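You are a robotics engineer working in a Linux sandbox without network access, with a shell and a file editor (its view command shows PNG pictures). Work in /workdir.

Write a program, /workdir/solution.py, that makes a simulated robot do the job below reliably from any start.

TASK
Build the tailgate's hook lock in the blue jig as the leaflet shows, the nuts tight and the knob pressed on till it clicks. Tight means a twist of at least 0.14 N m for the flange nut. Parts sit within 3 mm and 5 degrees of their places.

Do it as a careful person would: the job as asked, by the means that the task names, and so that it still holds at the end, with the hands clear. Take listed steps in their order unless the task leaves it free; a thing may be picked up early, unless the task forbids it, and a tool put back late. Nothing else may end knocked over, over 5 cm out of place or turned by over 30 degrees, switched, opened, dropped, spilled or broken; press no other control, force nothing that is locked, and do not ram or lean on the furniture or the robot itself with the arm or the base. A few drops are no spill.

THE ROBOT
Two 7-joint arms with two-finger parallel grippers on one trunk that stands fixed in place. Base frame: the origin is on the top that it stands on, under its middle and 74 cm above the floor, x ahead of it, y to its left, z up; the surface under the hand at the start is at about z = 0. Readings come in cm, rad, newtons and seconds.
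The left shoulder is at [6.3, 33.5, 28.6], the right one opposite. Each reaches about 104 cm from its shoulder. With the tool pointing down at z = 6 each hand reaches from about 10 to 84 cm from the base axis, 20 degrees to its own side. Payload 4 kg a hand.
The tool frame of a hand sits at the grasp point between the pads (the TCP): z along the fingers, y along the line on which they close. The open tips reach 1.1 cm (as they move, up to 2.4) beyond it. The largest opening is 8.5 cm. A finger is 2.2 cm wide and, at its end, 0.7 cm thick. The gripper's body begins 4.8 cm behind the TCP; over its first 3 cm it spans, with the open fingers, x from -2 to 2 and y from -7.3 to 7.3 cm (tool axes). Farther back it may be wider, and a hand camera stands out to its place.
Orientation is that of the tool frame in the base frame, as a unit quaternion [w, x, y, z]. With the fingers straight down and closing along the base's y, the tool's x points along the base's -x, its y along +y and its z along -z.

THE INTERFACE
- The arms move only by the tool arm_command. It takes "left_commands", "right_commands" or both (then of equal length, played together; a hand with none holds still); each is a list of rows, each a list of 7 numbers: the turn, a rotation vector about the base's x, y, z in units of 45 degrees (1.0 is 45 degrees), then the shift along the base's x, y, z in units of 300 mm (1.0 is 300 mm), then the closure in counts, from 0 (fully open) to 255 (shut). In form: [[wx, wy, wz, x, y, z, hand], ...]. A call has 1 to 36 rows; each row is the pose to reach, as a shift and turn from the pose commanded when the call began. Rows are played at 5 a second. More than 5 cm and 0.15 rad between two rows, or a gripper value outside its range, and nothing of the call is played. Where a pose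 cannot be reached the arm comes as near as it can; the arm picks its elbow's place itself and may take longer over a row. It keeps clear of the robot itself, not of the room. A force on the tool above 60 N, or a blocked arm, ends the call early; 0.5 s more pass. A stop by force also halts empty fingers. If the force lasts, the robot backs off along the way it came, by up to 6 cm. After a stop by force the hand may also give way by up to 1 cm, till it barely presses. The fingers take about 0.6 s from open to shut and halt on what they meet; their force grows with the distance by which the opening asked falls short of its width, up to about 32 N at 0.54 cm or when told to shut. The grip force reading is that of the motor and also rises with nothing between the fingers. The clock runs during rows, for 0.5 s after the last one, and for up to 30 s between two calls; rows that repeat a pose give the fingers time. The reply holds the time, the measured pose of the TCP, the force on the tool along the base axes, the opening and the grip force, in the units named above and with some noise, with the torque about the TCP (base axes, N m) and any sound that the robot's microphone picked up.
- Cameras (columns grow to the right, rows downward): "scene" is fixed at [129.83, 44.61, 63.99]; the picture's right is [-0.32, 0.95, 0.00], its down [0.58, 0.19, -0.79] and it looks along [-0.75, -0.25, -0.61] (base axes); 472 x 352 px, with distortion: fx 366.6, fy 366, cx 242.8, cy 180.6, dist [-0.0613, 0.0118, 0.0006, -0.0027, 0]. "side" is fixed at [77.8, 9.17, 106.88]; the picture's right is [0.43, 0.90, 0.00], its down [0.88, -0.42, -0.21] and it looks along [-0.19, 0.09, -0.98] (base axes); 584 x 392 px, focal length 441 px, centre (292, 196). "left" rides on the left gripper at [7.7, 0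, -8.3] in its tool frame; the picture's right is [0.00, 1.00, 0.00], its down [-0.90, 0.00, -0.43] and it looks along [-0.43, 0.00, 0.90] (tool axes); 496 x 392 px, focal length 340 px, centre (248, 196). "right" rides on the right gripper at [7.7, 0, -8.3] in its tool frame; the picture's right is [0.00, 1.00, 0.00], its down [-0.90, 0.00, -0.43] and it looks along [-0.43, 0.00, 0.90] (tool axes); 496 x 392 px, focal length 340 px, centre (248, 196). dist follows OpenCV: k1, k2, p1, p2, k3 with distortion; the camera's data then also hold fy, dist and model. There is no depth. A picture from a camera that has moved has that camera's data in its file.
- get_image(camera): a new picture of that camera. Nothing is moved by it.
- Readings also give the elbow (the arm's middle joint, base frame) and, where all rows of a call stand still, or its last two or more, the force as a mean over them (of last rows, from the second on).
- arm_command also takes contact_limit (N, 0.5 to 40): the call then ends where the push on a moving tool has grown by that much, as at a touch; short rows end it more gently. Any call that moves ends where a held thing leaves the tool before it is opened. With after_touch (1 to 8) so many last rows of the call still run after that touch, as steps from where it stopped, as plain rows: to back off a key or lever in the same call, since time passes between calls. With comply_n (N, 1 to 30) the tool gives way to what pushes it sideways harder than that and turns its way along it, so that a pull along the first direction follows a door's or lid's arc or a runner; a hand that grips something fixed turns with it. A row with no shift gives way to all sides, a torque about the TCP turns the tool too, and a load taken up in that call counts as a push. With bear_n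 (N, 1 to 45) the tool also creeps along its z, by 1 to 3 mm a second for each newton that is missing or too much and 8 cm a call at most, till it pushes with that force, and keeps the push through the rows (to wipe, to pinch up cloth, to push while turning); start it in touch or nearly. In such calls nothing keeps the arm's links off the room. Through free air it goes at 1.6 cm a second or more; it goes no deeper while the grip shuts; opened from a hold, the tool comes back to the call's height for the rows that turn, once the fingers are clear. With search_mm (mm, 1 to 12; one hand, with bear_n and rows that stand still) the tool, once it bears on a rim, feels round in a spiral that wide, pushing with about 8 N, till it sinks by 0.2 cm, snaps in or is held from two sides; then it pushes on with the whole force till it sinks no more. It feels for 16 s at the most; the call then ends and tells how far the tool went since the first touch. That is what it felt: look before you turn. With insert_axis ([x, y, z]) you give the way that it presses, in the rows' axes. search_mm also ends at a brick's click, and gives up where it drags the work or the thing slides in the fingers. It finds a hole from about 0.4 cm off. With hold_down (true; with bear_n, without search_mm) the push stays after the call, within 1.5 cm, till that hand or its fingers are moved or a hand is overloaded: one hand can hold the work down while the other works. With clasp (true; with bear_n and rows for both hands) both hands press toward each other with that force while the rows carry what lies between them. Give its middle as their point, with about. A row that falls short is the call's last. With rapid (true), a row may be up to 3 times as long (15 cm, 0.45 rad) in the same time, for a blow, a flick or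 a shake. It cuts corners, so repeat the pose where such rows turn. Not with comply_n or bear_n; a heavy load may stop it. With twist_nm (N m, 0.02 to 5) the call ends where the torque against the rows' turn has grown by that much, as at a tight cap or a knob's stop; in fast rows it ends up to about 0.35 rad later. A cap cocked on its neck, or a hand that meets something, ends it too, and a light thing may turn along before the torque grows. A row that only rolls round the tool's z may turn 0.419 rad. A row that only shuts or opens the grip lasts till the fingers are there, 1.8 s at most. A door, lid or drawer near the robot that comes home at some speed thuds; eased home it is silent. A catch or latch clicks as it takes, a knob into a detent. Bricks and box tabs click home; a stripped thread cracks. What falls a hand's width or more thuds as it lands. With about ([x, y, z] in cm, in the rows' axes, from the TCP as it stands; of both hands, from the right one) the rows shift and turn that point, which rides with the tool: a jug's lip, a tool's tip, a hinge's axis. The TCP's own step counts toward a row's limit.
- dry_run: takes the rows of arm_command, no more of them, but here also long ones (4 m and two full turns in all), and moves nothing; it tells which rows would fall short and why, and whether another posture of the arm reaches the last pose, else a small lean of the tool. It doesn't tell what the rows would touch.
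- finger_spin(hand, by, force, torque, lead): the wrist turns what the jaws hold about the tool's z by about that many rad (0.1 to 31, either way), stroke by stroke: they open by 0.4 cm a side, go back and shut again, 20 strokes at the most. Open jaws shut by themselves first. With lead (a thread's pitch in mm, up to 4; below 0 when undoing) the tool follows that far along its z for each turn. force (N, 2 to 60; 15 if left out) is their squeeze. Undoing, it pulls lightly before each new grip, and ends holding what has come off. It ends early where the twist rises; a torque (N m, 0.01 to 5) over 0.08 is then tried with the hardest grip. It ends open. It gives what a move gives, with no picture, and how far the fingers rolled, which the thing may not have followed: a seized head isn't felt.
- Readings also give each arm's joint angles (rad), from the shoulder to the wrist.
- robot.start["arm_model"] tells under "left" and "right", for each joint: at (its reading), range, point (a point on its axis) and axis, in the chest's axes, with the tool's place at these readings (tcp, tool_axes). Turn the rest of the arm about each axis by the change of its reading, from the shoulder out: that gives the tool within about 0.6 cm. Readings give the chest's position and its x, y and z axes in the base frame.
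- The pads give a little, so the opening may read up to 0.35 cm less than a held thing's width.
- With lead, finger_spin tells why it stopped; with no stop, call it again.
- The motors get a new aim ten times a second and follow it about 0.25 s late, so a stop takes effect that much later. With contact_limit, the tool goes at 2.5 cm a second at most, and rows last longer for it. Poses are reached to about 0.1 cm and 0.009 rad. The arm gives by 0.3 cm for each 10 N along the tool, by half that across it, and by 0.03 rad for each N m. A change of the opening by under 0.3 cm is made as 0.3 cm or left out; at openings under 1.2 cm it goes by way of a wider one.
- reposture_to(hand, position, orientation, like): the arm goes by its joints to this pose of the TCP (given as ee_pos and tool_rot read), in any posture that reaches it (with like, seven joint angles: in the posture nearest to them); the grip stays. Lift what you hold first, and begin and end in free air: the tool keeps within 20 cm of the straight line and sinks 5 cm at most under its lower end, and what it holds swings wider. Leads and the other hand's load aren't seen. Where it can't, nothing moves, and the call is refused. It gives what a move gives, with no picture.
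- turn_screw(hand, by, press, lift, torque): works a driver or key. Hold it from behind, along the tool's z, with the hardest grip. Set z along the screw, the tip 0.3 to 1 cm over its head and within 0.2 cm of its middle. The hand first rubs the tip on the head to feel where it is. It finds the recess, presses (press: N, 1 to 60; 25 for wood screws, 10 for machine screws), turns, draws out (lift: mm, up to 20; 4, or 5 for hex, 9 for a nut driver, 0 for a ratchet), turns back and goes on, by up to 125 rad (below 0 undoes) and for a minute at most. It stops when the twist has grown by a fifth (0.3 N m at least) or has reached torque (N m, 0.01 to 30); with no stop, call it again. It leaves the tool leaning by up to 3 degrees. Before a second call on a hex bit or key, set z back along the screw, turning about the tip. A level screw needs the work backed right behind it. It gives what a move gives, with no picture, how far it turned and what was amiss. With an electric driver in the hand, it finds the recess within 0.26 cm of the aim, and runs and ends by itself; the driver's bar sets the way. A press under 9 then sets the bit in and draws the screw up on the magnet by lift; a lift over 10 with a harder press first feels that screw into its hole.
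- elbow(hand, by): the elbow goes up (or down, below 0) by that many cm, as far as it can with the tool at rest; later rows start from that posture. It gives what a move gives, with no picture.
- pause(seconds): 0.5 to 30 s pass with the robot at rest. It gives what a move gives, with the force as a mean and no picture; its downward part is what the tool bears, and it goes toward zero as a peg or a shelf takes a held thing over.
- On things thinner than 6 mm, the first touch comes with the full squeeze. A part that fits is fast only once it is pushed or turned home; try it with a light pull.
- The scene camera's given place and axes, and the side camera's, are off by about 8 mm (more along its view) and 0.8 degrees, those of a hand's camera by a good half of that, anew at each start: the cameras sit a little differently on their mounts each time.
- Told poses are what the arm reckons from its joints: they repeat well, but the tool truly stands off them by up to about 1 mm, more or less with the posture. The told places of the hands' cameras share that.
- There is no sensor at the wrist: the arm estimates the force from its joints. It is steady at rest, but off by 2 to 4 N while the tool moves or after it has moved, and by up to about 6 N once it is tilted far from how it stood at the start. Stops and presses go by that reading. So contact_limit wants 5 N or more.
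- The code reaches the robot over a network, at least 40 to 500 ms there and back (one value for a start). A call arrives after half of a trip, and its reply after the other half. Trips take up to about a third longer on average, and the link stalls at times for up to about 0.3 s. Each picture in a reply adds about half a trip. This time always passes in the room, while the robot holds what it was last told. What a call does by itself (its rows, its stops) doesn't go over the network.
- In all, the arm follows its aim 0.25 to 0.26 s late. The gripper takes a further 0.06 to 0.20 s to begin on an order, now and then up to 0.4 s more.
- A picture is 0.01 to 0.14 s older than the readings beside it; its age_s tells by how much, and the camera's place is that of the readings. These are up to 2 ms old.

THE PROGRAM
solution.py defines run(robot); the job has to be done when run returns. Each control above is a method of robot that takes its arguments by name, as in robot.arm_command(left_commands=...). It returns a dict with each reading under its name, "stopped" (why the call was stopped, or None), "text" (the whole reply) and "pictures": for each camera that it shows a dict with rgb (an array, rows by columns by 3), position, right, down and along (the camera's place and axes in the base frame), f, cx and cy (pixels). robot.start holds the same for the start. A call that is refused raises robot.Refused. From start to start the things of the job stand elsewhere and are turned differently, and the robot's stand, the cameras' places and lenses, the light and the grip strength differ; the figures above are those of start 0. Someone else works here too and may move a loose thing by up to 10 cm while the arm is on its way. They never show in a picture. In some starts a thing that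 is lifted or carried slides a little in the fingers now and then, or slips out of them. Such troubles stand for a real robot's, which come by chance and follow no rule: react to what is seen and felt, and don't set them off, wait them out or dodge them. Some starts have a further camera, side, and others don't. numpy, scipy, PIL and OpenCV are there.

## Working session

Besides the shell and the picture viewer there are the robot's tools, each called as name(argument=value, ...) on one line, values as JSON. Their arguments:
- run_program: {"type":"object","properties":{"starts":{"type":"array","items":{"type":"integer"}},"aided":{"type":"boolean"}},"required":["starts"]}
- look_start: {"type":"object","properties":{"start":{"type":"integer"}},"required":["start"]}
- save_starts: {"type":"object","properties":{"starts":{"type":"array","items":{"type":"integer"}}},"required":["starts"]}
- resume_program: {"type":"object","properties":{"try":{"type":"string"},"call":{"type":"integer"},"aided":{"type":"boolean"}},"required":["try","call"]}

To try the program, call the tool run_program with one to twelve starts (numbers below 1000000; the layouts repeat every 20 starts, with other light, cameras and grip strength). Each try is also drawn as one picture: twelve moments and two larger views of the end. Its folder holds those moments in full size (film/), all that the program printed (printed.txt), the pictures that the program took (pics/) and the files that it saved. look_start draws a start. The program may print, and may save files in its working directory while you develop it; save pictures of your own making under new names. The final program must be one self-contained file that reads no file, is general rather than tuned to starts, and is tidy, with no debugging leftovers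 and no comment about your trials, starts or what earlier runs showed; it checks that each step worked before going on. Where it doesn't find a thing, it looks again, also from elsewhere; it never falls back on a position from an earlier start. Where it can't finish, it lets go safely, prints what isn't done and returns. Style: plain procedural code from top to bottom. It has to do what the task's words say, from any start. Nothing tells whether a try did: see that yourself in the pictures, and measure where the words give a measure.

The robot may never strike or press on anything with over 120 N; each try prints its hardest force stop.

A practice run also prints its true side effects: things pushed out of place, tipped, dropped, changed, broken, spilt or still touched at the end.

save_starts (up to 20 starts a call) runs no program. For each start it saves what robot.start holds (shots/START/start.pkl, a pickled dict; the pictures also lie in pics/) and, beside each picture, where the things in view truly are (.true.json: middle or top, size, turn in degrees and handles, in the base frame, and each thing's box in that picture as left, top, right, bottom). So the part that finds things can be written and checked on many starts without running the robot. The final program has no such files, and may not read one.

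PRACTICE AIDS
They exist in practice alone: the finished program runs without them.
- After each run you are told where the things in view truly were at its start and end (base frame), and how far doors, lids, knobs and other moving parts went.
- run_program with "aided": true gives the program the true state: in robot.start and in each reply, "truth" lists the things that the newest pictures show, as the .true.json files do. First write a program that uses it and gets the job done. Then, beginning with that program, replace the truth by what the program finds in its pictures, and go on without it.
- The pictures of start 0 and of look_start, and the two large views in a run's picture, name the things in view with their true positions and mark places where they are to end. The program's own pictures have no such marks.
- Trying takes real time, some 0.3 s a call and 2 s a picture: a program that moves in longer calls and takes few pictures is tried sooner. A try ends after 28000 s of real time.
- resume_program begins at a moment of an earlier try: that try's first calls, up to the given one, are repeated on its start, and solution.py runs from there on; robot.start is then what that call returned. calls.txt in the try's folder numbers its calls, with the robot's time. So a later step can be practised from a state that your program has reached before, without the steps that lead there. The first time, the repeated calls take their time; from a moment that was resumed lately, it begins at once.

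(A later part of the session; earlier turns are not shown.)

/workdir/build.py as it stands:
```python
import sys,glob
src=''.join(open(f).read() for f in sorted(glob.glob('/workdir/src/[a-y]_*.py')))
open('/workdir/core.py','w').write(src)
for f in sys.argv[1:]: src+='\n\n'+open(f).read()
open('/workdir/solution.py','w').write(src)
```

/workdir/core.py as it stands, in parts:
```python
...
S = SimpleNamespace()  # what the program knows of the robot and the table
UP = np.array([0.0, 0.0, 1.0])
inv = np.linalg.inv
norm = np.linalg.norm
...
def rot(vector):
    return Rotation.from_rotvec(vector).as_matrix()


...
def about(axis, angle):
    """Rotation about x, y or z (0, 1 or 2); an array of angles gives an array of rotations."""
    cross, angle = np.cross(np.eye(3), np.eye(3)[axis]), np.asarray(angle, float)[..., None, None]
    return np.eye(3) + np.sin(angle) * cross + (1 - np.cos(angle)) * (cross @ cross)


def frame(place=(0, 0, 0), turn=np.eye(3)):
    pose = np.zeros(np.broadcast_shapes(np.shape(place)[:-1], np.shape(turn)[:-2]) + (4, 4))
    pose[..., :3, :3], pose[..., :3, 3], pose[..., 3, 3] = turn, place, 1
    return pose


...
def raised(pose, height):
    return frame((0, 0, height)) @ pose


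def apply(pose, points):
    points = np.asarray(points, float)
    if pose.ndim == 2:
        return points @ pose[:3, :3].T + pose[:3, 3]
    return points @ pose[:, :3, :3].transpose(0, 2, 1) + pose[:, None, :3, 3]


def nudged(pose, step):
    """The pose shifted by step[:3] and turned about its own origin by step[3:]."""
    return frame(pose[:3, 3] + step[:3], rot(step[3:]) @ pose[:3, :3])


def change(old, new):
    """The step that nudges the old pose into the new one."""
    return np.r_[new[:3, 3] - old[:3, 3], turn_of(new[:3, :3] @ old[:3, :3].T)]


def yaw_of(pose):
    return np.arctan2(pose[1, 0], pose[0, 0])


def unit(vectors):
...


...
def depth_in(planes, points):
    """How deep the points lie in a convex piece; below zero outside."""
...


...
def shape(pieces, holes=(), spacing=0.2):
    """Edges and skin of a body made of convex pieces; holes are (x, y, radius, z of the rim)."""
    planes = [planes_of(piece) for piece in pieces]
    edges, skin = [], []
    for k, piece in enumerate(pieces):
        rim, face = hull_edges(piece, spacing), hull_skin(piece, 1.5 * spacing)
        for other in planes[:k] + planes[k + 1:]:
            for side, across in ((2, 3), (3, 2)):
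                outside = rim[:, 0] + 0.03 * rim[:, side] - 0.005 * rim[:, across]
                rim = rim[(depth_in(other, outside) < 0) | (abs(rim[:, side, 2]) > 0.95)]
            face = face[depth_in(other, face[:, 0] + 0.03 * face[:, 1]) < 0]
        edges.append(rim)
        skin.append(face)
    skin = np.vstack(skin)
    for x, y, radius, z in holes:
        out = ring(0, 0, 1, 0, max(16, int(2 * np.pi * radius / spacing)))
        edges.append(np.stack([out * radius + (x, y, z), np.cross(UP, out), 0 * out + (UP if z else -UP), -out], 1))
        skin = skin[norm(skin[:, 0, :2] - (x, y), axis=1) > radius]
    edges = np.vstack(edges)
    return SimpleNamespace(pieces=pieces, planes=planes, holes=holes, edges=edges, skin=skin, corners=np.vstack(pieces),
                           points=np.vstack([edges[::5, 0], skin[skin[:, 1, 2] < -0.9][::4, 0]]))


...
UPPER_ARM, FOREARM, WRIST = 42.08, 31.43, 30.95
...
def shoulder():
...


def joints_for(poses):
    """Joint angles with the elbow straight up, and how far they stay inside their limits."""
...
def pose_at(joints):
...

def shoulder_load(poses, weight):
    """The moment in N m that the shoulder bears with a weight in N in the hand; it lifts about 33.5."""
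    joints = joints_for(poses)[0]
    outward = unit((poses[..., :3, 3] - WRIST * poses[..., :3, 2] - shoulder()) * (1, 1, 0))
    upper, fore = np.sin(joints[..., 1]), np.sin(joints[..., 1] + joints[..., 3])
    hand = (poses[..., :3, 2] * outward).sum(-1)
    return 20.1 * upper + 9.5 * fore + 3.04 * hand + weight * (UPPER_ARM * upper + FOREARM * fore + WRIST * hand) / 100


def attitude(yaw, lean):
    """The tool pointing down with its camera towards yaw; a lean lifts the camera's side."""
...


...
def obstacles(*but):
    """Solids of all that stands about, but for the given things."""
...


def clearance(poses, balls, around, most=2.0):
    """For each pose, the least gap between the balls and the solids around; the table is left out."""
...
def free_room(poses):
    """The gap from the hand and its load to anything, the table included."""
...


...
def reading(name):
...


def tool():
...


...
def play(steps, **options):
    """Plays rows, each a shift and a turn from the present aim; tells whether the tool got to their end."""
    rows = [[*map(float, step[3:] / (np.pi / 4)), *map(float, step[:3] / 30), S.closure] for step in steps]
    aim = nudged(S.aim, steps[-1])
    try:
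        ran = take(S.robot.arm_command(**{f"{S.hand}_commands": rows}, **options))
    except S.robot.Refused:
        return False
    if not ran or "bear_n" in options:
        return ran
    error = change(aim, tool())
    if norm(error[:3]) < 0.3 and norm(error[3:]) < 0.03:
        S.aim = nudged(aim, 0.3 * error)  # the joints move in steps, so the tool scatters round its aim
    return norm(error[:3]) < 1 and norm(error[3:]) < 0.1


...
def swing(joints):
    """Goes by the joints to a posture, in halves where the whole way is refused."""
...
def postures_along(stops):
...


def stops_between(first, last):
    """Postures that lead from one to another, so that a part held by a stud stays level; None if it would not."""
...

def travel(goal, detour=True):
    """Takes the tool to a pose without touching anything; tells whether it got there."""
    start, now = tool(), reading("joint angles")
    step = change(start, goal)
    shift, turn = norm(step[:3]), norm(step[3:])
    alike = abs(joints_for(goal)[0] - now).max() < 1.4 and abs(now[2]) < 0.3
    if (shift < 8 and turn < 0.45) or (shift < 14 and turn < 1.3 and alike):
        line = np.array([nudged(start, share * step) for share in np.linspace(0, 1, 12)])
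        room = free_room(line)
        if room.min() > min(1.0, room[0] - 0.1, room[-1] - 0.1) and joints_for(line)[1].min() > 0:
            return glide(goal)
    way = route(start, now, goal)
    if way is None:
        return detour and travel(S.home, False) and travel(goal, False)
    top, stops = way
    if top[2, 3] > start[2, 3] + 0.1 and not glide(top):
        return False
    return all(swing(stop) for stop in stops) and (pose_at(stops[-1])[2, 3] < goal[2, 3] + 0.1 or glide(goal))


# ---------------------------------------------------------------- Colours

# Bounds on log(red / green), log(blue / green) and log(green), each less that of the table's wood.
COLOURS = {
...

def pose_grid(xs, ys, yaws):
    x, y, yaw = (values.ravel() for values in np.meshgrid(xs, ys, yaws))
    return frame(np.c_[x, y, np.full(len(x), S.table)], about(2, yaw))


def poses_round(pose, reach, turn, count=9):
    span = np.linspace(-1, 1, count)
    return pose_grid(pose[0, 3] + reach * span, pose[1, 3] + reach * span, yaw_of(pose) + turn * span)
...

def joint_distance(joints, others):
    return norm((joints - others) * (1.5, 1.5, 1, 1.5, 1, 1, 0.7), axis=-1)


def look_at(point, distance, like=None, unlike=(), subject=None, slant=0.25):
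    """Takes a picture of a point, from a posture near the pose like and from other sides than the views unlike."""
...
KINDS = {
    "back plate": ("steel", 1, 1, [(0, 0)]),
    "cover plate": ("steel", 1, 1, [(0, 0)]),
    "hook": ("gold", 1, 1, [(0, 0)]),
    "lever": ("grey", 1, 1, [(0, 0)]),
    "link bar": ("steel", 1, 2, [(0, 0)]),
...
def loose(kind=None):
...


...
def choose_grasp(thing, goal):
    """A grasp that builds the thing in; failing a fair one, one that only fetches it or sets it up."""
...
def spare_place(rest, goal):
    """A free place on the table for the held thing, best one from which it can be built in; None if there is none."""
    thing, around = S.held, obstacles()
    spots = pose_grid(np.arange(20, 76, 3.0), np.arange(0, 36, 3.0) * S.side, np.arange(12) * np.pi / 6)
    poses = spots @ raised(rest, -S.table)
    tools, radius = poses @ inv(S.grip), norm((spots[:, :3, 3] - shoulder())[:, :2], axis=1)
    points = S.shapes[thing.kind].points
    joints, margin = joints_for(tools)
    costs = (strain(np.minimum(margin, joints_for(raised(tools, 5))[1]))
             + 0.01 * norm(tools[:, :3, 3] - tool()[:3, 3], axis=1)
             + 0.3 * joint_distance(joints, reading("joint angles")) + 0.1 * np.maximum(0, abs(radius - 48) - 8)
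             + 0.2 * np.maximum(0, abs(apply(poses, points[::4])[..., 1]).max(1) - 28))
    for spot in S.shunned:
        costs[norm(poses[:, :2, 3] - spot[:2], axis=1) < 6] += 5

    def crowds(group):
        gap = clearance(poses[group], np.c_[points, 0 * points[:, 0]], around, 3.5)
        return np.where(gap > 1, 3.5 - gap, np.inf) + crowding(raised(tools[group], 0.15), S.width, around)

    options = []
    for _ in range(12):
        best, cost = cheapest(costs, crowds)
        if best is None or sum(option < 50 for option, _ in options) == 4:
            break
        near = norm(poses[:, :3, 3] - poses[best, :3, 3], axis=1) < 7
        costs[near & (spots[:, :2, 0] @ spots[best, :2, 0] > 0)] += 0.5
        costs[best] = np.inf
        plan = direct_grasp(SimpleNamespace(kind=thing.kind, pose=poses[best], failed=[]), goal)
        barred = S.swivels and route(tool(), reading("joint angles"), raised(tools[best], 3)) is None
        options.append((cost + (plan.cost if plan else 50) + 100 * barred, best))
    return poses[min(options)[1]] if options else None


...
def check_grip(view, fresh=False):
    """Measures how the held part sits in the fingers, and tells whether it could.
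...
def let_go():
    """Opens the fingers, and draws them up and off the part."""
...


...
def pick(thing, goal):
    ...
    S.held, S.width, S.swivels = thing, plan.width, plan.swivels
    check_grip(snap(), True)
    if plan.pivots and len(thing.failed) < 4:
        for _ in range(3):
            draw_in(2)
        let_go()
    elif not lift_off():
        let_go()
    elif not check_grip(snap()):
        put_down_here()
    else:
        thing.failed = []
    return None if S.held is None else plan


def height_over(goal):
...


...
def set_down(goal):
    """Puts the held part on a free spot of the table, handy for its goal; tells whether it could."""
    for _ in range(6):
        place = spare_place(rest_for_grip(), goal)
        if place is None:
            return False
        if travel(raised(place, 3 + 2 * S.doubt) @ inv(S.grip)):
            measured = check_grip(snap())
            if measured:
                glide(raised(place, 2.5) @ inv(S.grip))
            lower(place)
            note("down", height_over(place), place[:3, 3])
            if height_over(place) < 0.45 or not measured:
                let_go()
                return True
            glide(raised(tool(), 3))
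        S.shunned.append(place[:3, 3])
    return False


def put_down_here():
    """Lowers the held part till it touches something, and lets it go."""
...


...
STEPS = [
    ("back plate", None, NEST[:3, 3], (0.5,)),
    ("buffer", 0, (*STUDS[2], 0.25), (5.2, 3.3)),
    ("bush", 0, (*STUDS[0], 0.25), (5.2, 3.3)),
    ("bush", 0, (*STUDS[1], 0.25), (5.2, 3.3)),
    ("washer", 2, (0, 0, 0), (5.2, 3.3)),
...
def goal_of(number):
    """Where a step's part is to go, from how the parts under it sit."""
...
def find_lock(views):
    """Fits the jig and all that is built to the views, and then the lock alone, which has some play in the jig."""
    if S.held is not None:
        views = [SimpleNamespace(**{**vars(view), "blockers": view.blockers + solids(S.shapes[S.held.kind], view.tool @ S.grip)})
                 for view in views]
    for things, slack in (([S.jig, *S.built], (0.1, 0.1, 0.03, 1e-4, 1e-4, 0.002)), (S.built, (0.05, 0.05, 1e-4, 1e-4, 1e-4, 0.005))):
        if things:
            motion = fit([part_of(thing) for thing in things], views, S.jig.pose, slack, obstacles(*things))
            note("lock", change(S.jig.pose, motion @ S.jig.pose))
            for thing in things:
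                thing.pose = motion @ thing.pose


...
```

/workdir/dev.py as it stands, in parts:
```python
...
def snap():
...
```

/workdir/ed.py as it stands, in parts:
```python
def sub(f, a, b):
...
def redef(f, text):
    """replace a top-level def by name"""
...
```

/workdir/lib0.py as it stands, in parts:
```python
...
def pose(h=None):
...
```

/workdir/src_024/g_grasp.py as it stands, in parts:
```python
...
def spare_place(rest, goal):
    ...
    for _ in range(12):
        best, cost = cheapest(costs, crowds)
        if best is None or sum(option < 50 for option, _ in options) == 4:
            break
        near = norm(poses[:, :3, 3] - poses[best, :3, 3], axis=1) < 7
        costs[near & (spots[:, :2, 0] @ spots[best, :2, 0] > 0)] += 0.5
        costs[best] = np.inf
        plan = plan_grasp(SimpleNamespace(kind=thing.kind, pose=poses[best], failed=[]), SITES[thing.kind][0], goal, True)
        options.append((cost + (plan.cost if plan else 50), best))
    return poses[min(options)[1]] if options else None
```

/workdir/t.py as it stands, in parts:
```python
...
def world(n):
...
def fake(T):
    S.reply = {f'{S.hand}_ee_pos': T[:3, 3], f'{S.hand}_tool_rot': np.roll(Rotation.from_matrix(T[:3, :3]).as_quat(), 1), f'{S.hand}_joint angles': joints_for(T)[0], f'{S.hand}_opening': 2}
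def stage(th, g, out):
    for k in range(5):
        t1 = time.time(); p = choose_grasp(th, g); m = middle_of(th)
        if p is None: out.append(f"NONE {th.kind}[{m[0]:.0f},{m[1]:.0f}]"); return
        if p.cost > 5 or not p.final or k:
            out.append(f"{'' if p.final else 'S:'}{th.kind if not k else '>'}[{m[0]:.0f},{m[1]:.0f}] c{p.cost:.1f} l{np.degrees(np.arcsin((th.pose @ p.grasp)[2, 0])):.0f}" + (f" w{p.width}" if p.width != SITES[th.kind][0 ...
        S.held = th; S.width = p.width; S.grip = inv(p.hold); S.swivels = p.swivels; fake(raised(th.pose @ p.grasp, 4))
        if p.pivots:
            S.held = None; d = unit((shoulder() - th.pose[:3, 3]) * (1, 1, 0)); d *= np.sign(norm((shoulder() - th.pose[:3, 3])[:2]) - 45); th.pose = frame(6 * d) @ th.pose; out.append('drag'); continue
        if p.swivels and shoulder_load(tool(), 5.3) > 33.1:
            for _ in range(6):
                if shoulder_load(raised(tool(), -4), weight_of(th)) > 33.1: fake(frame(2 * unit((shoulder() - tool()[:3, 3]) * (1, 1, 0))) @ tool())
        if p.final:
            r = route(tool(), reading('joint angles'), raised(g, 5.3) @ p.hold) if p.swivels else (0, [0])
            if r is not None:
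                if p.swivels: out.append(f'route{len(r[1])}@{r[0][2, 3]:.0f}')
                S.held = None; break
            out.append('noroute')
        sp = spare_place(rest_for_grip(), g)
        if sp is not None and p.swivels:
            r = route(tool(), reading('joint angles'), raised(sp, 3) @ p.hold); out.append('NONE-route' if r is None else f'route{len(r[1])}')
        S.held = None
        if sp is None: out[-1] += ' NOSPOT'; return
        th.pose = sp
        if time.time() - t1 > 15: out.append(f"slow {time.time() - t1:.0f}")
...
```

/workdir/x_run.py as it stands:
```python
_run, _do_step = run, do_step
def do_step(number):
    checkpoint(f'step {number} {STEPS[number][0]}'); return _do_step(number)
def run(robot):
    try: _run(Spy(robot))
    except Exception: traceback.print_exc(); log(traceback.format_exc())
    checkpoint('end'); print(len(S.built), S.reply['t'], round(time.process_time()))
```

```bash
cd /workdir && cat > e.py <<'E'
exec(open('t.py').read().split("if __name__")[0])
def route(start, now, goal):
    needed = min(1.2, *(free_room(np.array([start, goal])) - 0.1)); out=[f'needed {needed:.1f}']
    for height in min(start[2, 3], goal[2, 3]) + np.array([0, 3, 6, 10, 15, 21, 28]):
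        ends = np.array([raised(pose, max(0, height - pose[2, 3])) for pose in (start, goal)])
        upright = np.array([np.linspace(pose, end, 8) for pose, end in zip((start, goal), ends)])
        (rising, sinking), margin = joints_for(upright)
        if margin[1].min() < 0 or margin[0].min() < min(0, margin[0, 0]) - 0.05:
            out.append(f'{height:.0f}:margin{margin.min(1).round(2)}'); continue
        stops = stops_between(now + rising[-1] - rising[0], sinking[-1])
        if stops is None: out.append(f'{height:.0f}:tilt'); continue
        if max(abs(np.diff(joints, axis=0)).max() for joints in (rising, sinking)) > 0.5: out.append(f'{height:.0f}:jump'); continue
        across = free_room(pose_at(postures_along(stops)))
        out.append(f'{height:.0f}:across {across[3:-3].min():.1f} {across.min():.1f} up {free_room(upright[0]).min():.1f} {free_room(upright[1]).min():.1f}')
    return out
for n in (0,4,7,8,12,14):
    world(n); S.built=[]; g=goal_of(0); th=loose('back plate')[0]
    for _ in range(3):
        p=choose_grasp(th,g)
        if not p.pivots: break
        th.pose=frame(6*unit((shoulder()-th.pose[:3,3])*(1,1,0)))@th.pose
    S.held=th; S.width=p.width; S.grip=inv(p.hold); S.swivels=True; fake(raised(th.pose@p.grasp,4))
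    for _ in range(6):
        if shoulder_load(raised(tool(), -4), 5.3) > 33.1: fake(frame(2 * unit((shoulder() - tool()[:3, 3]) * (1, 1, 0))) @ tool())
    print(n, route(tool(),reading('joint angles'),raised(g,5.3)@p.hold))
    S.held=None
E
python e.py
```

```text
0 ['needed 1.2', '9:across -2.6 -2.6 up 2.0 2.0', '12:across -2.4 -2.4 up 2.0 2.0', '15:across -1.8 -1.8 up 2.0 2.0', '19:margin[ 1.06 -0.01]', '24:jump', '30:jump', '37:jump']
4 ['needed 1.2', '10:across -0.6 -0.6 up 2.0 2.0', '13:tilt', '16:jump', '20:jump', '25:jump', '31:tilt', '38:jump']
7 ['needed 1.2', '10:tilt', '13:tilt', '16:tilt', '20:tilt', '25:margin[ 0.58 -0.02]', '31:jump', '38:margin[-0.12  0.09]']
8 ['needed 1.2', '9:across -5.5 -5.5 up 2.0 2.0', '12:across -5.3 -5.3 up 2.0 2.0', '15:across -4.6 -4.6 up 2.0 2.0', '19:across -3.0 -3.0 up 2.0 2.0', '24:across -0.8 -0.8 up 2.0 2.0', '30:margin[ 0.57 -0.03]', '37:margin[ 0.1  -0.23]']
12 ['needed 1.2', '9:across 0.7 0.7 up 2.0 2.0', '12:across 1.4 0.1 up 0.1 2.0', '15:across 1.9 -0.8 up -0.8 2.0', '19:across 2.0 1.1 up -0.8 2.0', '24:across 2.0 2.0 up -0.8 2.0', '30:across 2.0 2.0 up -0.8 2.0', '37:across 2.0 2.0 up -0.8 2.0']
14 ['needed 1.2', '10:tilt', '13:tilt', '16:tilt', '20:tilt', '25:margin[ 0.57 -0.01]', '31:jump', '38:margin[-0.08  0.08]']
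```

```bash
cd /workdir && cat > e.py <<'E'
from ed import *
sub('a', '''    return SimpleNamespace(pieces=pieces, planes=planes, holes=holes, edges=edges, skin=skin, corners=np.vstack(pieces),
                           points=np.vstack([edges[::5, 0], skin[skin[:, 1, 2] < -0.9][::4, 0]]))
''', '''    points = np.vstack([edges[:, 0], skin[skin[:, 1, 2] < -0.9, 0]])
    sparse = points[np.unique(np.floor(points / (4 * spacing)), axis=0, return_index=True)[1]]
    return SimpleNamespace(pieces=pieces, planes=planes, holes=holes, edges=edges, skin=skin,
                           corners=np.vstack(pieces), points=sparse)
''')
redef('d', '''
def stops_between(first, last, tilt):
    """Postures that lead from one to another and tip a load by less than tilt; None if there are none."""
    if S.held is None or tilt > 3:
        return np.array([first, last])
    poses = pose_at(np.linspace(first, last, 5)[1:-1])
    turns = rot(np.cross(poses[:, :3, :3] @ S.grip[:3, 2], UP)) @ poses[:, :3, :3]
    levelled, margin = joints_for(frame(poses[:, :3, 3] + WRIST * (turns[..., 2] - poses[:, :3, 2]), turns))
    for stops in [np.array([first, last])] + [np.array([first, *levelled, last])] * int(margin.min() > 0):
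        tilts = np.arccos(np.minimum((pose_at(postures_along(stops)) @ S.grip)[:, 2, 2], 1))
        if tilts.max() < tilts[0] + tilt:
            return stops
    return None
''')
sub('d', 'def route(start, now, goal):', 'def route(start, now, goal, tilt):')
sub('d', 'sinking[-1])\n        if stops', 'sinking[-1], tilt)\n        if stops')
sub('e', '''def joint_distance(joints, others):
    return norm((joints - others) * (1.5, 1.5, 1, 1.5, 1, 1, 0.7), axis=-1)


''', '')
sub('e', '''def pose_grid(xs, ys, yaws):
    x, y, yaw = (values.ravel() for values in np.meshgrid(xs, ys, yaws))
    return frame(np.c_[x, y, np.full(len(x), S.table)], about(2, yaw))


''', '')
sub('a', '''def yaw_of(pose):''', '''def pose_grid(xs, ys, yaws):
    """Poses on the table."""
    x, y, yaw = (values.ravel() for values in np.meshgrid(xs, ys, yaws))
    return frame(np.c_[x, y, np.full(len(x), S.table)], about(2, yaw))


def yaw_of(pose):''')
sub('d', '''def shoulder_load(''', '''def joint_distance(joints, others):
    return norm((joints - others) * (1.5, 1.5, 1, 1.5, 1, 1, 0.7), axis=-1)


def shoulder_load(''')
redef('d', '''
def travel(goal, detour=True):
    """Takes the tool to a pose without touching anything; tells whether it got there."""
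    start, now = tool(), reading("joint angles")
    step = change(start, goal)
    shift, turn = norm(step[:3]), norm(step[3:])
    alike = abs(joints_for(goal)[0] - now).max() < 1.4 and abs(now[2]) < 0.3
    if (shift < 8 and turn < 0.45) or (shift < 14 and turn < 1.3 and alike):
        line = np.array([nudged(start, share * step) for share in np.linspace(0, 1, 12)])
        room = free_room(line)
        if room.min() > min(1.0, room[0] - 0.1, room[-1] - 0.1) and joints_for(line)[1].min() > 0:
            return glide(goal)
    for tilt in (0.2, 0.4, np.pi) if S.held is not None and S.swivels else (np.pi,):
        way = route(start, now, goal, tilt)
        if way is not None:
            return follow(*way, goal)
        for via in detours(start, now, goal):
            first = route(start, now, via, tilt)
            second = first and route(via, first[1][-1], goal, tilt)
            if second:
                return follow(*first, via) and follow(*second, goal)
    return False
''')
sub('d', 'def travel(goal, detour=True):', '''def follow(top, stops, goal):
    """Goes along a route; tells whether the tool got to its end."""
    if top[2, 3] > tool()[2, 3] + 0.2 and not glide(top):
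        return False
    return all(swing(stop) for stop in stops) and (pose_at(stops[-1])[2, 3] < goal[2, 3] + 0.1 or glide(goal))


def detours(start, now, goal):
    """Free poses that lie between two others by the joints, with the tool as tilted as it is, and its resting pose."""
    spots = pose_grid(np.arange(25, 90, 10), np.arange(-5, 36, 10) * S.side, np.arange(12) * np.pi / 6)
    poses = np.vstack([raised(spots, height) for height in (13, 21, 30)]) @ frame(turn=start[:3, :3])
    joints, margin = joints_for(poses)
    costs = joint_distance(joints, now) ** 2 + joint_distance(joints, joints_for(goal)[0]) ** 2
    poses = poses[np.argsort(costs + 1e3 * (margin < 0.1))[:min(100, np.sum(margin >= 0.1))]]
    return [S.home, *poses[free_room(poses) > 1.5][:40:2]]


def travel(goal):''')
sub('d', 'second = first and route(via, first[1][-1], goal, tilt)', 'second = first and route(via, joints_for(via)[0], goal, tilt)')
sub('g', '''        barred = S.swivels and route(tool(), reading("joint angles"), raised(tools[best], 3)) is None
        options.append((cost + (plan.cost if plan else 50) + 100 * barred, best))
''', '''        options.append((cost + (plan.cost if plan else 50), best))
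''')
sub('g', 'np.arange(20, 76, 3.0), np.arange(0, 36, 3.0) * S.side', 'np.arange(17, 90, 3.0), np.arange(-9, 36, 3.0) * S.side')
sub('g', 'points[::4])[..., 1]', 'points[::3])[..., 1]')
sub('h', '''    elif not check_grip(snap()):
        put_down_here()
    else:
        thing.failed = []
''', '''    elif not check_grip(snap()):
        put_down_here()
''')
sub('h', '''            if height_over(place) < 0.45 or not measured:
                let_go()
''', '''            if height_over(place) < 0.45 or not measured:
                S.held.failed = []
                let_go()
''')
sub('i', '''    if S.held is not None:
        set_down(goal)
''', '''    if S.held is not None and not set_down(goal):
        put_down_here()
''')
sub('i', '''        if S.held is not None:
            return False
    return False
''', '''    return False
''')
sub('r', '''    if S.held is not None:
        try:
            put_down_here()
        except Slipped:
            S.held = None
''', '')
sub('t.py', '''            r = route(tool(), reading('joint angles'), raised(g, 5.3) @ p.hold) if p.swivels else (0, [0])
            if r is not None:
                if p.swivels: out.append(f'route{len(r[1])}@{r[0][2, 3]:.0f}')
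                S.held = None; break
            out.append('noroute')
''', '''            if trip(raised(g, max(STEPS[len(S.built)][3]) + 4.8) @ p.spin @ p.hold, out): S.held = None; break
''')
sub('t.py', '''        if sp is not None and p.swivels:
            r = route(tool(), reading('joint angles'), raised(sp, 3) @ p.hold); out.append('NONE-route' if r is None else f'route{len(r[1])}')
''', '''        if sp is not None: trip(raised(sp, 3) @ p.hold, out)
''')
sub('t.py', '''def stage(th, g, out):''', '''LEGS = []
def glide(goal, *a, **k): return True
def follow(top, stops, goal):
    P = pose_at(postures_along(np.array([joints_for(top)[0], *stops]))) @ S.grip; LEGS.append((len(stops), round(top[2, 3]), round(float(np.arccos(min(1, P[:, 2, 2].min()))), 2))); return True
def trip(goal, out):
    LEGS.clear(); t = time.time(); S.home = frame((42, 24 * S.side, 24), attitude(0, 0)); ok = travel(goal)
    if not ok: out.append(f'NONE-route {S.held.kind}')
    elif len(LEGS) > 1 or (S.swivels and LEGS and LEGS[0][2] > .2): out.append(f'{S.held.kind}{LEGS} {time.time() - t:.0f}s')
    return ok
def stage(th, g, out):''')
E
python e.py && python build.py dev.py x_run.py && (python t.py 0 2 4 5 6 7 8 9 10 > o1.txt 2>&1 & python t.py 1 3 11 12 13 14 15 16 17 18 > o2.txt 2>&1; wait; cat o1.txt o2.txt | sed 's/ | >\[[^|]*//g; s/S://g' | cut -c1-330)
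```

```text
0 20s back plate[(1, 9, 0.05), (1, 13, 0.02)] 0s | hook[89,17] c4.5 l32 | NONE-route hook
2 32s back plate[85,2] c6.8 l56 | lever[92,33] c3.6 l56 w1| hook[83,19] c5.3 l16 | collar[5,7] c7.8 l-48| safety pin[27,18] c0.4 l-7
4 17s back plate[96,7] c10.5 l56 | back plate[(1, 10, 0.02), (1, 13, 0.03)] 0s | lever[84,32] c2.6 l16 w1| hook[83,19] c3.2 l16| nut[9,12] c1.1 l-16| nut[11,24] c2.6 l-32| nut[11,19] c1.8 l-24
5 18s back plate[82,2] c5.8 l40 | lever[90,30] c3.2 l32 w1| hook[77,23] c5.8 l16 | cover plate[(1, 7, 0.02), (1, 13, 0.0)] 1s | nut[20,21] c1.3 l-16| nut[19,27] c2.0 l-24
6 13s back plate[91,-2] c8.3 l48 | hook[81,28] c5.3 l16
7 16s back plate[90,3] c38.2 l64 | drag| back plate[(1, 10, 0.06), (4, 30, 0.15)] 0s | nut[6,13] c2.7 l-32| nut[8,25] c3.1 l-40
8 39s back plate[(1, 24, 0.04), (1, 21, 0.13)] 0s | lever[93,25] c4.4 l32| hook[78,19] c5.2 l8 | nut[7,13] c2.2 l-24| nut[27,23] c0.4 l-8| NONE-route safety pin| safety pin[(1, 7, 1.41), (1, 19, 1.41)] 1s
9 31s back plate[89,14] c5.5 l48 | lever[94,32] c5.1 l32| nut[0,23] c4.0 l-48| safety pin[27,25] c0.7 l-17| safety pin[(1, 7, 1.41), (1, 24, 1.12)] 0s
10 30s lever[90,26] c3.0 l24 w1| nut[25,21] c0.5 l-8| safety pin[33,19] c0.3 l-3
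1 36s lever[18,-26] c5.0 l-32| cover plate[77,-12] c1.8 l8 | cover plate[(1, 7, 0.14), (1, 24, 0.14)] 0s| nut[92,-16] c2.0 l40| safety pin[93,-26] c1.2 l39
3 33s cover plate[81,-10] c3.9 l24 w5 | cover plate[(1, 7, 0.42), (1, 24, 0.42)] 0s| safety pin[87,-29] c4.9 l32
11 22s back plate[88,5] c5.6 l40 | lever[86,28] c3.0 l24 w1| hook[73,30] c1.4 l-0| safety pin[5,20] c5.5 l17
12 13s back plate[(1, 9, 0.0), (1, 24, 0.0)] 0s | hook[23,-28] c6.0 l-16
13 16s hook[14,-22] c5.2 l-24| nut[88,-37] c1.4 l32 w1.95
14 11s back plate[86,9] c7.2 l48 | back plate[(1, 10, 0.1), (4, 30, 0.14)] 0s | nut[24,26] c1.1 l-16
15 28s lever[91,24] c3.2 l32 w1| collar[9,1] c5.6 l40 | nut[19,19] c1.1 l-16| safety pin[31,28] c1.1 l-4 w0.76
16 24s lever[6,-21] c5.2 l-32 w2.75| nut[100,-17] c2.4 l56| safety pin[88,-18] c1.2 l40
17 25s hook[24,-24] c5.6 l-16 | cover plate[80,5] c6.5 l40 w5 | NONE-route cover plate| nut[92,-35] c1.8 l32
18 19s nut[6,26] c3.5 l-40 w1.95| safety pin[1,9] c10.0 l40 | safety pin[(1, 10, 2.37), (1, 24, 2.09)] 0s| safety pin[(1, 7, 1.41), (1, 24, 1.12)] 0s
```

```bash
cd /workdir && cat > e.py <<'E'
exec(open('t.py').read().split("if __name__")[0])
_trip=trip
def why(start, now, goal):
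    needed = min(1.2, *(free_room(np.array([start, goal])) - 0.1)); out=[f'needed {needed:.1f}']
    for height in min(start[2, 3], goal[2, 3]) + np.array([0, 3, 6, 10, 15, 21, 28]):
        ends = np.array([raised(pose, max(0, height - pose[2, 3])) for pose in (start, goal)])
        upright = np.array([np.linspace(pose, end, 8) for pose, end in zip((start, goal), ends)])
        (rising, sinking), margin = joints_for(upright)
        if margin[1].min() < 0 or margin[0].min() < min(0, margin[0, 0]) - 0.05:
            out.append(f'{height:.0f}:margin{margin.min(1).round(2)}'); continue
        stops = stops_between(now + rising[-1] - rising[0], sinking[-1], 4)
        if max(abs(np.diff(joints, axis=0)).max() for joints in (rising, sinking)) > 0.5: out.append(f'{height:.0f}:jump'); continue
        across = free_room(pose_at(postures_along(stops)))
        out.append(f'{height:.0f}:across {across[3:-3].min():.1f} {across.min():.1f} up {free_room(upright[0]).min():.1f} {free_room(upright[1]).min():.1f}')
    return out
def trip(goal,out):
    ok=_trip(goal,out)
    if not ok: print(S.held.kind, tool()[:3,3], goal[:3,3], joints_for(goal), why(tool(),reading('joint angles'),goal))
    return ok
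for n in (0,8,17):
    world(n); S.built=[]; out=[]
    for k,(kind,*_) in enumerate(STEPS):
        goal=goal_of(k); th=loose(kind)[0]
        if kind=={0:'hook',8:'safety pin',17:'cover plate'}[n]: stage(th,goal,out)
        th.pose=goal; th.built=True; S.built.append(th)
E
python e.py
```

```text
hook [88.978 19.202  6.859] [21.57  -4.168  5.804] (array([ 0.857,  0.603,  0.   ,  2.414,  1.052, -0.487, -0.205]), np.float64(0.3471943049822044)) ['needed 1.2', '6:across -3.5 -3.5 up 2.0 2.0', '9:across -5.5 -5.5 up 2.0 2.0', '12:across -4.7 -4.7 up 2.0 2.0', '16:jump', '21:margin[-0.05 -0.  ]', '27:margin[-0.34  0.  ]', '34:margin[-0.77  0.14]']
safety pin [21.503 -8.849  7.219] [42.032 17.354 15.102] (array([-0.478,  1.061,  0.   ,  2.506,  1.467, -1.426,  0.43 ]), np.float64(0.07213596355670004)) ['needed 1.2', '7:across -7.4 -7.4 up 1.5 2.0', '10:across -6.7 -6.7 up 1.5 2.0', '13:across -6.1 -6.1 up 1.5 2.0', '17:across -3.5 -3.5 up 1.5 2.0', '22:margin[ 0.49 -0.05]', '28:margin[ 0.49 -0.06]', '35:margin[ 0.49 -0.06]']
cover plate [83.414  2.75   7.68 ] [17.    13.1    6.672] (array([ 1.173,  0.664,  0.   ,  2.398,  0.439, -0.626, -0.052]), np.float64(0.3949382803725543)) ['needed 1.2', '7:across -8.1 -8.1 up 2.0 2.0', '10:across -7.6 -7.6 up 2.0 2.0', '13:across -6.3 -6.3 up 2.0 1.5', '17:across -5.5 -5.5 up 2.0 1.5', '22:jump', '28:margin[-0.13  0.07]', '35:margin[-0.54  0.22]']
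```

```bash
cd /workdir && cat > e.py <<'E'
from ed import *
sub('g', 'np.arange(17, 90, 3.0)', 'np.arange(20, 90, 3.0)')
sub('g', '''             + 0.2 * np.maximum(0, abs(apply''', '''             + 0.4 * np.maximum(0, -S.side * spots[:, 1, 3]) + 0.2 * np.maximum(0, abs(apply''')
E
python e.py && python build.py dev.py x_run.py && cat > t9.py <<'E'
exec(open('t.py').read().split("if __name__")[0])
import collections
rng = np.random.default_rng(int(sys.argv[1])); R = collections.defaultdict(lambda: [0, 0]); t0 = time.time()
while time.time() - t0 < float(sys.argv[2]):
    n = rng.integers(19); world(n); S.built = []; k = rng.integers(19)
    if len(sys.argv) > 3 and STEPS[k][0] not in sys.argv[3:]: continue
    for j in range(k):
        th = loose(STEPS[j][0])[0]; th.pose = goal_of(j); th.built = True; S.built.append(th)
    kind = STEPS[k][0]; th = loose(kind)[0]; rests = [r for r in KINDS[kind][3] if r[1] or not r[0]]; h, tilt = rests[rng.integers(len(rests))]
    body = S.shapes[kind]; around = obstacles(th); balls = np.c_[body.points, 0 * body.points[:, 0]]
    for _ in range(30):
        x, y = apply(S.jig.pose, (rng.normal(0, 9), rng.normal(0, 7), 0))[:2]
        P = frame((x, y, S.table + h), about(2, rng.uniform(0, 7)) @ about(1, tilt) @ about(2, np.pi / 6 * (kind == 'nut')))
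        lv = [z for z in (0, 1, 1.25, 4.8) if clearance(raised(P, z + .12)[None], balls, around)[0] > 0]
        if not lv: continue
        z = lv[0]; c = apply(raised(P, z), body.corners.mean(0)); pts = np.array([[c[0] + dx, c[1] + dy, S.table + z - .1] for dx in (-.5, .5) for dy in (-.5, .5)])
        if z == 0 or all(any(depth_in(pl, p[None])[0] > 0 for pl, _, _ in around) for p in pts): break
    else: continue
    th.pose = raised(P, z); out = []; stage(th, raised(goal_of(k), .3 * (kind == 'washer')), out); key = (kind, round(tilt, 1)); R[key][1] += 1
    if any('NONE ' in o or 'NOSPOT' in o for o in out) or len([o for o in out if o.startswith('S:')]) > 3:
        R[key][0] += 1; print(n, k, key, 'z', z, apply(inv(S.jig.pose), c)[:2].round(1), [o[:30] for o in out], flush=True)
print({k: v for k, v in sorted(R.items())})
E
(python t9.py 1 420 > o1.txt 2>&1 & python t9.py 2 420 > o2.txt 2>&1; wait; cat o1.txt o2.txt | cut -c1-900)
```

```text
<string>:17: RuntimeWarning: invalid value encountered in arccos
{('bush', 1.6): [0, 2], ('link pin', 3.1): [0, 2], ('nut', 1.8): [0, 2], ('washer', 0): [0, 1]}
14 15 ('nut', 3.1) z 0 [27.5 -4. ] ['S:nut[23,20] c3.0 l-20', 'S:>[51,3] c0.2 l3', 'S:>[51,3] c0.2 l3', 'S:>[51,3] c0.2 l3', 'S:>[51,3] c0.2 l3']
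{('back plate', 0): [0, 1], ('bush', 0): [0, 1], ('collar', 0): [0, 4], ('collar', 1.6): [0, 1], ('lever', 0): [0, 2], ('link bar', 0): [0, 1], ('link pin', 3.1): [0, 1], ('nut', 1.8): [0, 1], ('nut', 3.1): [1, 1], ('safety pin', 3.1): [0, 2], ('washer', 0): [0, 3]}
```

```bash
cd /workdir && wc -l src/*.py && cat src/a_base.py src/b_parts.py
```

```text
  180 src/a_base.py
   70 src/b_parts.py
  126 src/c_see.py
  282 src/d_arm.py
  250 src/e_look.py
  289 src/f_find.py
  207 src/g_grasp.py
  227 src/h_handle.py
  214 src/i_build.py
   75 src/r_run.py
 1920 total
"""Builds the tailgate's hook lock in the blue jig, step by step as the leaflet shows.

The arm on the jig's side does the work, guided by its hand camera. Lengths are in cm, angles in
rad, and a pose is a 4 x 4 matrix.
"""
from types import SimpleNamespace

import cv2
import numpy as np
from scipy import fft, ndimage
from scipy.spatial import ConvexHull
from scipy.spatial.transform import Rotation

S = SimpleNamespace()  # what the program knows of the robot and the table
UP = np.array([0.0, 0.0, 1.0])
inv = np.linalg.inv
norm = np.linalg.norm


class Slipped(Exception):
    """The held part has left the fingers."""


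# ---------------------------------------------------------------- Geometry

def rot(vector):
    return Rotation.from_rotvec(vector).as_matrix()


def turn_of(matrix):
    return Rotation.from_matrix(matrix).as_rotvec()


def about(axis, angle):
    """Rotation about x, y or z (0, 1 or 2); an array of angles gives an array of rotations."""
    cross, angle = np.cross(np.eye(3), np.eye(3)[axis]), np.asarray(angle, float)[..., None, None]
    return np.eye(3) + np.sin(angle) * cross + (1 - np.cos(angle)) * (cross @ cross)


def frame(place=(0, 0, 0), turn=np.eye(3)):
    pose = np.zeros(np.broadcast_shapes(np.shape(place)[:-1], np.shape(turn)[:-2]) + (4, 4))
    pose[..., :3, :3], pose[..., :3, 3], pose[..., 3, 3] = turn, place, 1
    return pose


def flat(x, y, z, yaw=0.0):
    return frame((x, y, z), about(2, yaw))


def raised(pose, height):
    return frame((0, 0, height)) @ pose


def apply(pose, points):
    points = np.asarray(points, float)
    if pose.ndim == 2:
        return points @ pose[:3, :3].T + pose[:3, 3]
    return points @ pose[:, :3, :3].transpose(0, 2, 1) + pose[:, None, :3, 3]


def nudged(pose, step):
    """The pose shifted by step[:3] and turned about its own origin by step[3:]."""
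    return frame(pose[:3, 3] + step[:3], rot(step[3:]) @ pose[:3, :3])


def change(old, new):
    """The step that nudges the old pose into the new one."""
    return np.r_[new[:3, 3] - old[:3, 3], turn_of(new[:3, :3] @ old[:3, :3].T)]


def pose_grid(xs, ys, yaws):
    """Poses on the table."""
    x, y, yaw = (values.ravel() for values in np.meshgrid(xs, ys, yaws))
    return frame(np.c_[x, y, np.full(len(x), S.table)], about(2, yaw))


def yaw_of(pose):
    return np.arctan2(pose[1, 0], pose[0, 0])


def unit(vectors):
    return vectors / (norm(vectors, axis=-1, keepdims=True) + 1e-12)


def wrap(angle):
    return (angle + np.pi) % (2 * np.pi) - np.pi


# ---------------------------------------------------------------- Shapes made of convex pieces

def ring(x, y, radius, z, count=32):
    angle = np.arange(count) * 2 * np.pi / count
    return np.c_[x + radius * np.cos(angle), y + radius * np.sin(angle), np.full(count, z)]


def lathe(profile, x=0.0, y=0.0, count=32):
    """A turned piece, from (radius, z) pairs."""
    return np.vstack([ring(x, y, radius, z, count) for radius, z in profile])


def slab(discs, low, high):
    """A flat piece stretched round (x, y, radius) discs."""
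    return np.vstack([ring(x, y, radius, z) for x, y, radius in discs for z in (low, high)])


def box(x0, x1, y0, y1, z0, z1):
    return np.array([[x, y, z] for x in (x0, x1) for y in (y0, y1) for z in (z0, z1)], float)


def planes_of(piece):
    """The planes that bound a convex piece; a box also gets some across its edges, to tell distances better."""
    planes = np.unique(ConvexHull(piece).equations.round(5), axis=0)
    if len(planes) > 6:
        return planes
    normals = unit(np.array([way for way in np.ndindex(3, 3, 3) if way.count(1) < 2]) - 1.0)
    return np.vstack([planes, np.c_[normals, -(piece @ normals.T).max(0)]])


def depth_in(planes, points):
    """How deep the points lie in a convex piece; below zero outside."""
    return -(points @ planes[:, :3].T + planes[:, 3]).max(1)


def hull_edges(piece, spacing):
    """Rows of (point, direction, one face's normal, the other's) along a piece's edges."""
    hull, rows = ConvexHull(piece), []
    for face, (corners, others) in enumerate(zip(hull.simplices, hull.neighbors)):
        for k, other in enumerate(others):
            first, second = hull.equations[[face, other], :3]
            if other < face or first @ second > 0.9999:
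                continue
            a, b = piece[corners[k - 1]], piece[corners[k - 2]]
            count = max(1, round(norm(b - a) / spacing))
            for share in (np.arange(count) + 0.5) / count:
                rows.append([a + share * (b - a), unit(b - a), first, second])
    return np.array(rows)


def hull_skin(piece, spacing):
    """Rows of (point, normal) spread over a piece's faces."""
    hull, random = ConvexHull(piece), np.random.default_rng(0)
    corners = piece[hull.simplices]
    area = norm(np.cross(corners[:, 1] - corners[:, 0], corners[:, 2] - corners[:, 0]), axis=1)
    face = random.choice(len(area), int(hull.area / spacing ** 2) + 1, p=area / area.sum())
    points = np.einsum("nk,nkd->nd", random.dirichlet([1, 1, 1], len(face)), corners[face])
    return np.stack([points, hull.equations[face, :3]], 1)


def shape(pieces, holes=(), spacing=0.2):
    """Edges and skin of a body made of convex pieces; holes are (x, y, radius, z of the rim)."""
    planes = [planes_of(piece) for piece in pieces]
    edges, skin = [], []
    for k, piece in enumerate(pieces):
        rim, face = hull_edges(piece, spacing), hull_skin(piece, 1.5 * spacing)
        for other in planes[:k] + planes[k + 1:]:
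            for side, across in ((2, 3), (3, 2)):
                outside = rim[:, 0] + 0.03 * rim[:, side] - 0.005 * rim[:, across]
                rim = rim[(depth_in(other, outside) < 0) | (abs(rim[:, side, 2]) > 0.95)]
            face = face[depth_in(other, face[:, 0] + 0.03 * face[:, 1]) < 0]
        edges.append(rim)
        skin.append(face)
    skin = np.vstack(skin)
    for x, y, radius, z in holes:
        out = ring(0, 0, 1, 0, max(16, int(2 * np.pi * radius / spacing)))
        edges.append(np.stack([out * radius + (x, y, z), np.cross(UP, out), 0 * out + (UP if z else -UP), -out], 1))
        skin = skin[norm(skin[:, 0, :2] - (x, y), axis=1) > radius]
    edges = np.vstack(edges)
    points = np.vstack([edges[:, 0], skin[skin[:, 1, 2] < -0.9, 0]])
    sparse = points[np.unique(np.floor(points / (4 * spacing)), axis=0, return_index=True)[1]]
    return SimpleNamespace(pieces=pieces, planes=planes, holes=holes, edges=edges, skin=skin,
                           corners=np.vstack(pieces), points=sparse)


def inside(body, pose, points):
    """Which points lie in a placed body's material."""
    local = apply(inv(pose), points)
    solid = np.max([depth_in(planes, local) for planes in body.planes], 0) > 0
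    for x, y, radius, _ in body.holes:
        solid &= norm(local[:, :2] - (x, y), axis=1) > radius
    return solid


# ---------------------------------------------------------------- The parts and their places

STUDS = [(-4.2, 0.0), (4.2, 0.0), (0.0, 2.6)]  # for the hook, the lever and the buffer
TAILS = [(-3.4, -3.2), (3.4, -3.2)]
PIN_HOLE = (7.3, 0.0)
NEST = flat(-0.06, 0.08, 1.0)  # the back plate in the jig
LEAFLET = np.array([(-21, 0, 0.3), (21, 0, 0.3), (21, 14.5, 28.3), (-21, 14.5, 28.3)])  # its face, on a stand


def tube(outer, inner, height):
    return shape([lathe([(outer, 0), (outer, height)])], [(0, 0, inner, height), (0, 0, inner, 0)], 0.15)


def jig_shape():
    blocks = [box(x - 1.46, x + 1.46, y - 0.29, y + 0.29, 0.9, 1.5) for x in (-4.55, 5.5) for y in (-5.09, 5.09)]
    stops = [box(-7.73, -7.16, -3.39, -1.15, 0.9, 1.5), box(8.77, 9.34, -4.09, -2.15, 0.9, 1.5)]
    striker = [lathe([(2.7, 0.9), (2.7, 1.68)], -10.8, 0.15), lathe([(0.8, 1.4), (0.8, 3.1), (0.56, 3.6)], -10.8, 0.15)]
    fork = [box(9.65, 13, -1.62, 1.92, 0.9, 1.68), box(9.73, 10.83, 1.35, 1.85, 1.4, 2.31),
            box(9.73, 10.83, -1.55, -1.05, 1.4, 2.31)]
    bolts = [lathe([(0.83, 0.9), (0.83, 1.23)], x, y) for x in (-13.73, 13.73) for y in (-5.56, 5.56)]
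    return shape([box(-15, 15, -6.8, 6.8, 0, 1)] + blocks + stops + striker + fork + bolts, spacing=0.3)


def hook_shape():
    spine = [(0, 0), (-2.87, 1.25), (-6.7, 1.87), (-7.57, 1.64), (-8.27, 0.94), (-8.5, 0), (-8.27, -0.94)]
    arm = [slab([(*a, 0.98), (*b, 0.98)], 0, 1) for a, b in zip(spine, spine[1:])]
    return shape([slab([(0, 0, 1.71), (0.8, -3.2, 1.11)], 0, 1)] + arm, [(0, 0, 0.84, 1), (0.8, -3.2, 0.43, 1)])


def lever_shape():
    pieces = [slab([(0, 0, 1.71), (-0.8, -3.2, 1.11)], 0, 1), slab([(0, 0, 1), (8, 0, 1)], 0, 1),
              lathe([(0.5, 0.9), (0.5, 2.4), (0.38, 2.8)], 8, 0)]
    return shape(pieces, [(0, 0, 0.84, 1), (-0.8, -3.2, 0.43, 1), (3.1, 0, 0.45, 1)])


def back_shape():
    studs = [lathe([(0.49, 0.1), (0.49, 5.15), (0.39, 5.48)], x, y) for x, y in STUDS]
    return shape([box(-7, 8.61, -4.8, 4.49, 0, 0.25), box(-6.96, 8.56, 4.26, 4.5, 0, 2.56)] + studs,
                 [(*PIN_HOLE, 0.45, 0.25)], 0.25)


def cover_shape():
    sheet = slab([(x, y, 0.65) for x in (-5.38, 7.98) for y in (-3.87, 3.27)], 0, 0.25)
    return shape([sheet, box(-2.5, 2.5, -4.78, -4.54, 0, 2.35)],
                 [(x, y, 0.53, 0.25) for x, y in STUDS] + [(*PIN_HOLE, 0.45, 0.25)], 0.25)


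def make_shapes():
    return {
        "jig": jig_shape(),
        "leaflet": shape([np.vstack([LEAFLET, box(-21, 21, 0, 14.7, 0, 0.1)])], spacing=0.8),
        "pin block": shape([box(-8.1, 8.1, -1.8, 1.8, 0, 4.2)], spacing=0.4),
        "washer stand": shape([box(-5, 5, -2, 2, 0, 0.3)] + [box(x - 0.7, x + 0.7, -2, 2, 0.1, 1.2) for x in (-3, 3)], spacing=0.3),
        "back plate": back_shape(),
        "buffer": tube(1.09, 0.55, 3.3),
        "bush": tube(0.79, 0.53, 3.3),
        "washer": tube(1.48, 0.86, 0.4),
        "lever": lever_shape(),
        "hook": hook_shape(),
        "link bar": shape([slab([(-3.4, 0, 1.01), (3.4, 0, 1.01)], 0, 0.8)], [(x, 0, 0.43, 0.8) for x in (-3.4, 3.4)]),
        "link pin": shape([lathe([(0.79, 1.7), (0.79, 2.55), (0.7, 2.7)]), lathe([(0.28, 0), (0.39, 0.3), (0.39, 1.75)])], spacing=0.15),
        "collar": tube(1.25, 0.85, 1.8),
        "cover plate": cover_shape(),
        "nut": shape([lathe([(1.08, 0), (1.08, 0.2)]), lathe([(0.98, 0.1), (0.98, 1.4)], count=6)], [(0, 0, 0.5, 1.4), (0, 0, 0.5, 0)], 0.15),
        "safety pin": shape([lathe([(0.24, 0), (0.38, 0.45), (0.38, 3.85)]), lathe([(0.7, 3.8), (0.7, 4.85)]),
                             lathe([(1.1, 4.8), (1.1, 5.6), (0.88, 5.8)])], spacing=0.15),
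        "knob": shape([lathe([(0.87, 0), (0.87, 0.9)]), lathe([(0.87, 0.86), (1.39, 1.88), (1.5, 2.6), (1.2, 3.3)])], spacing=0.15),
    }
```

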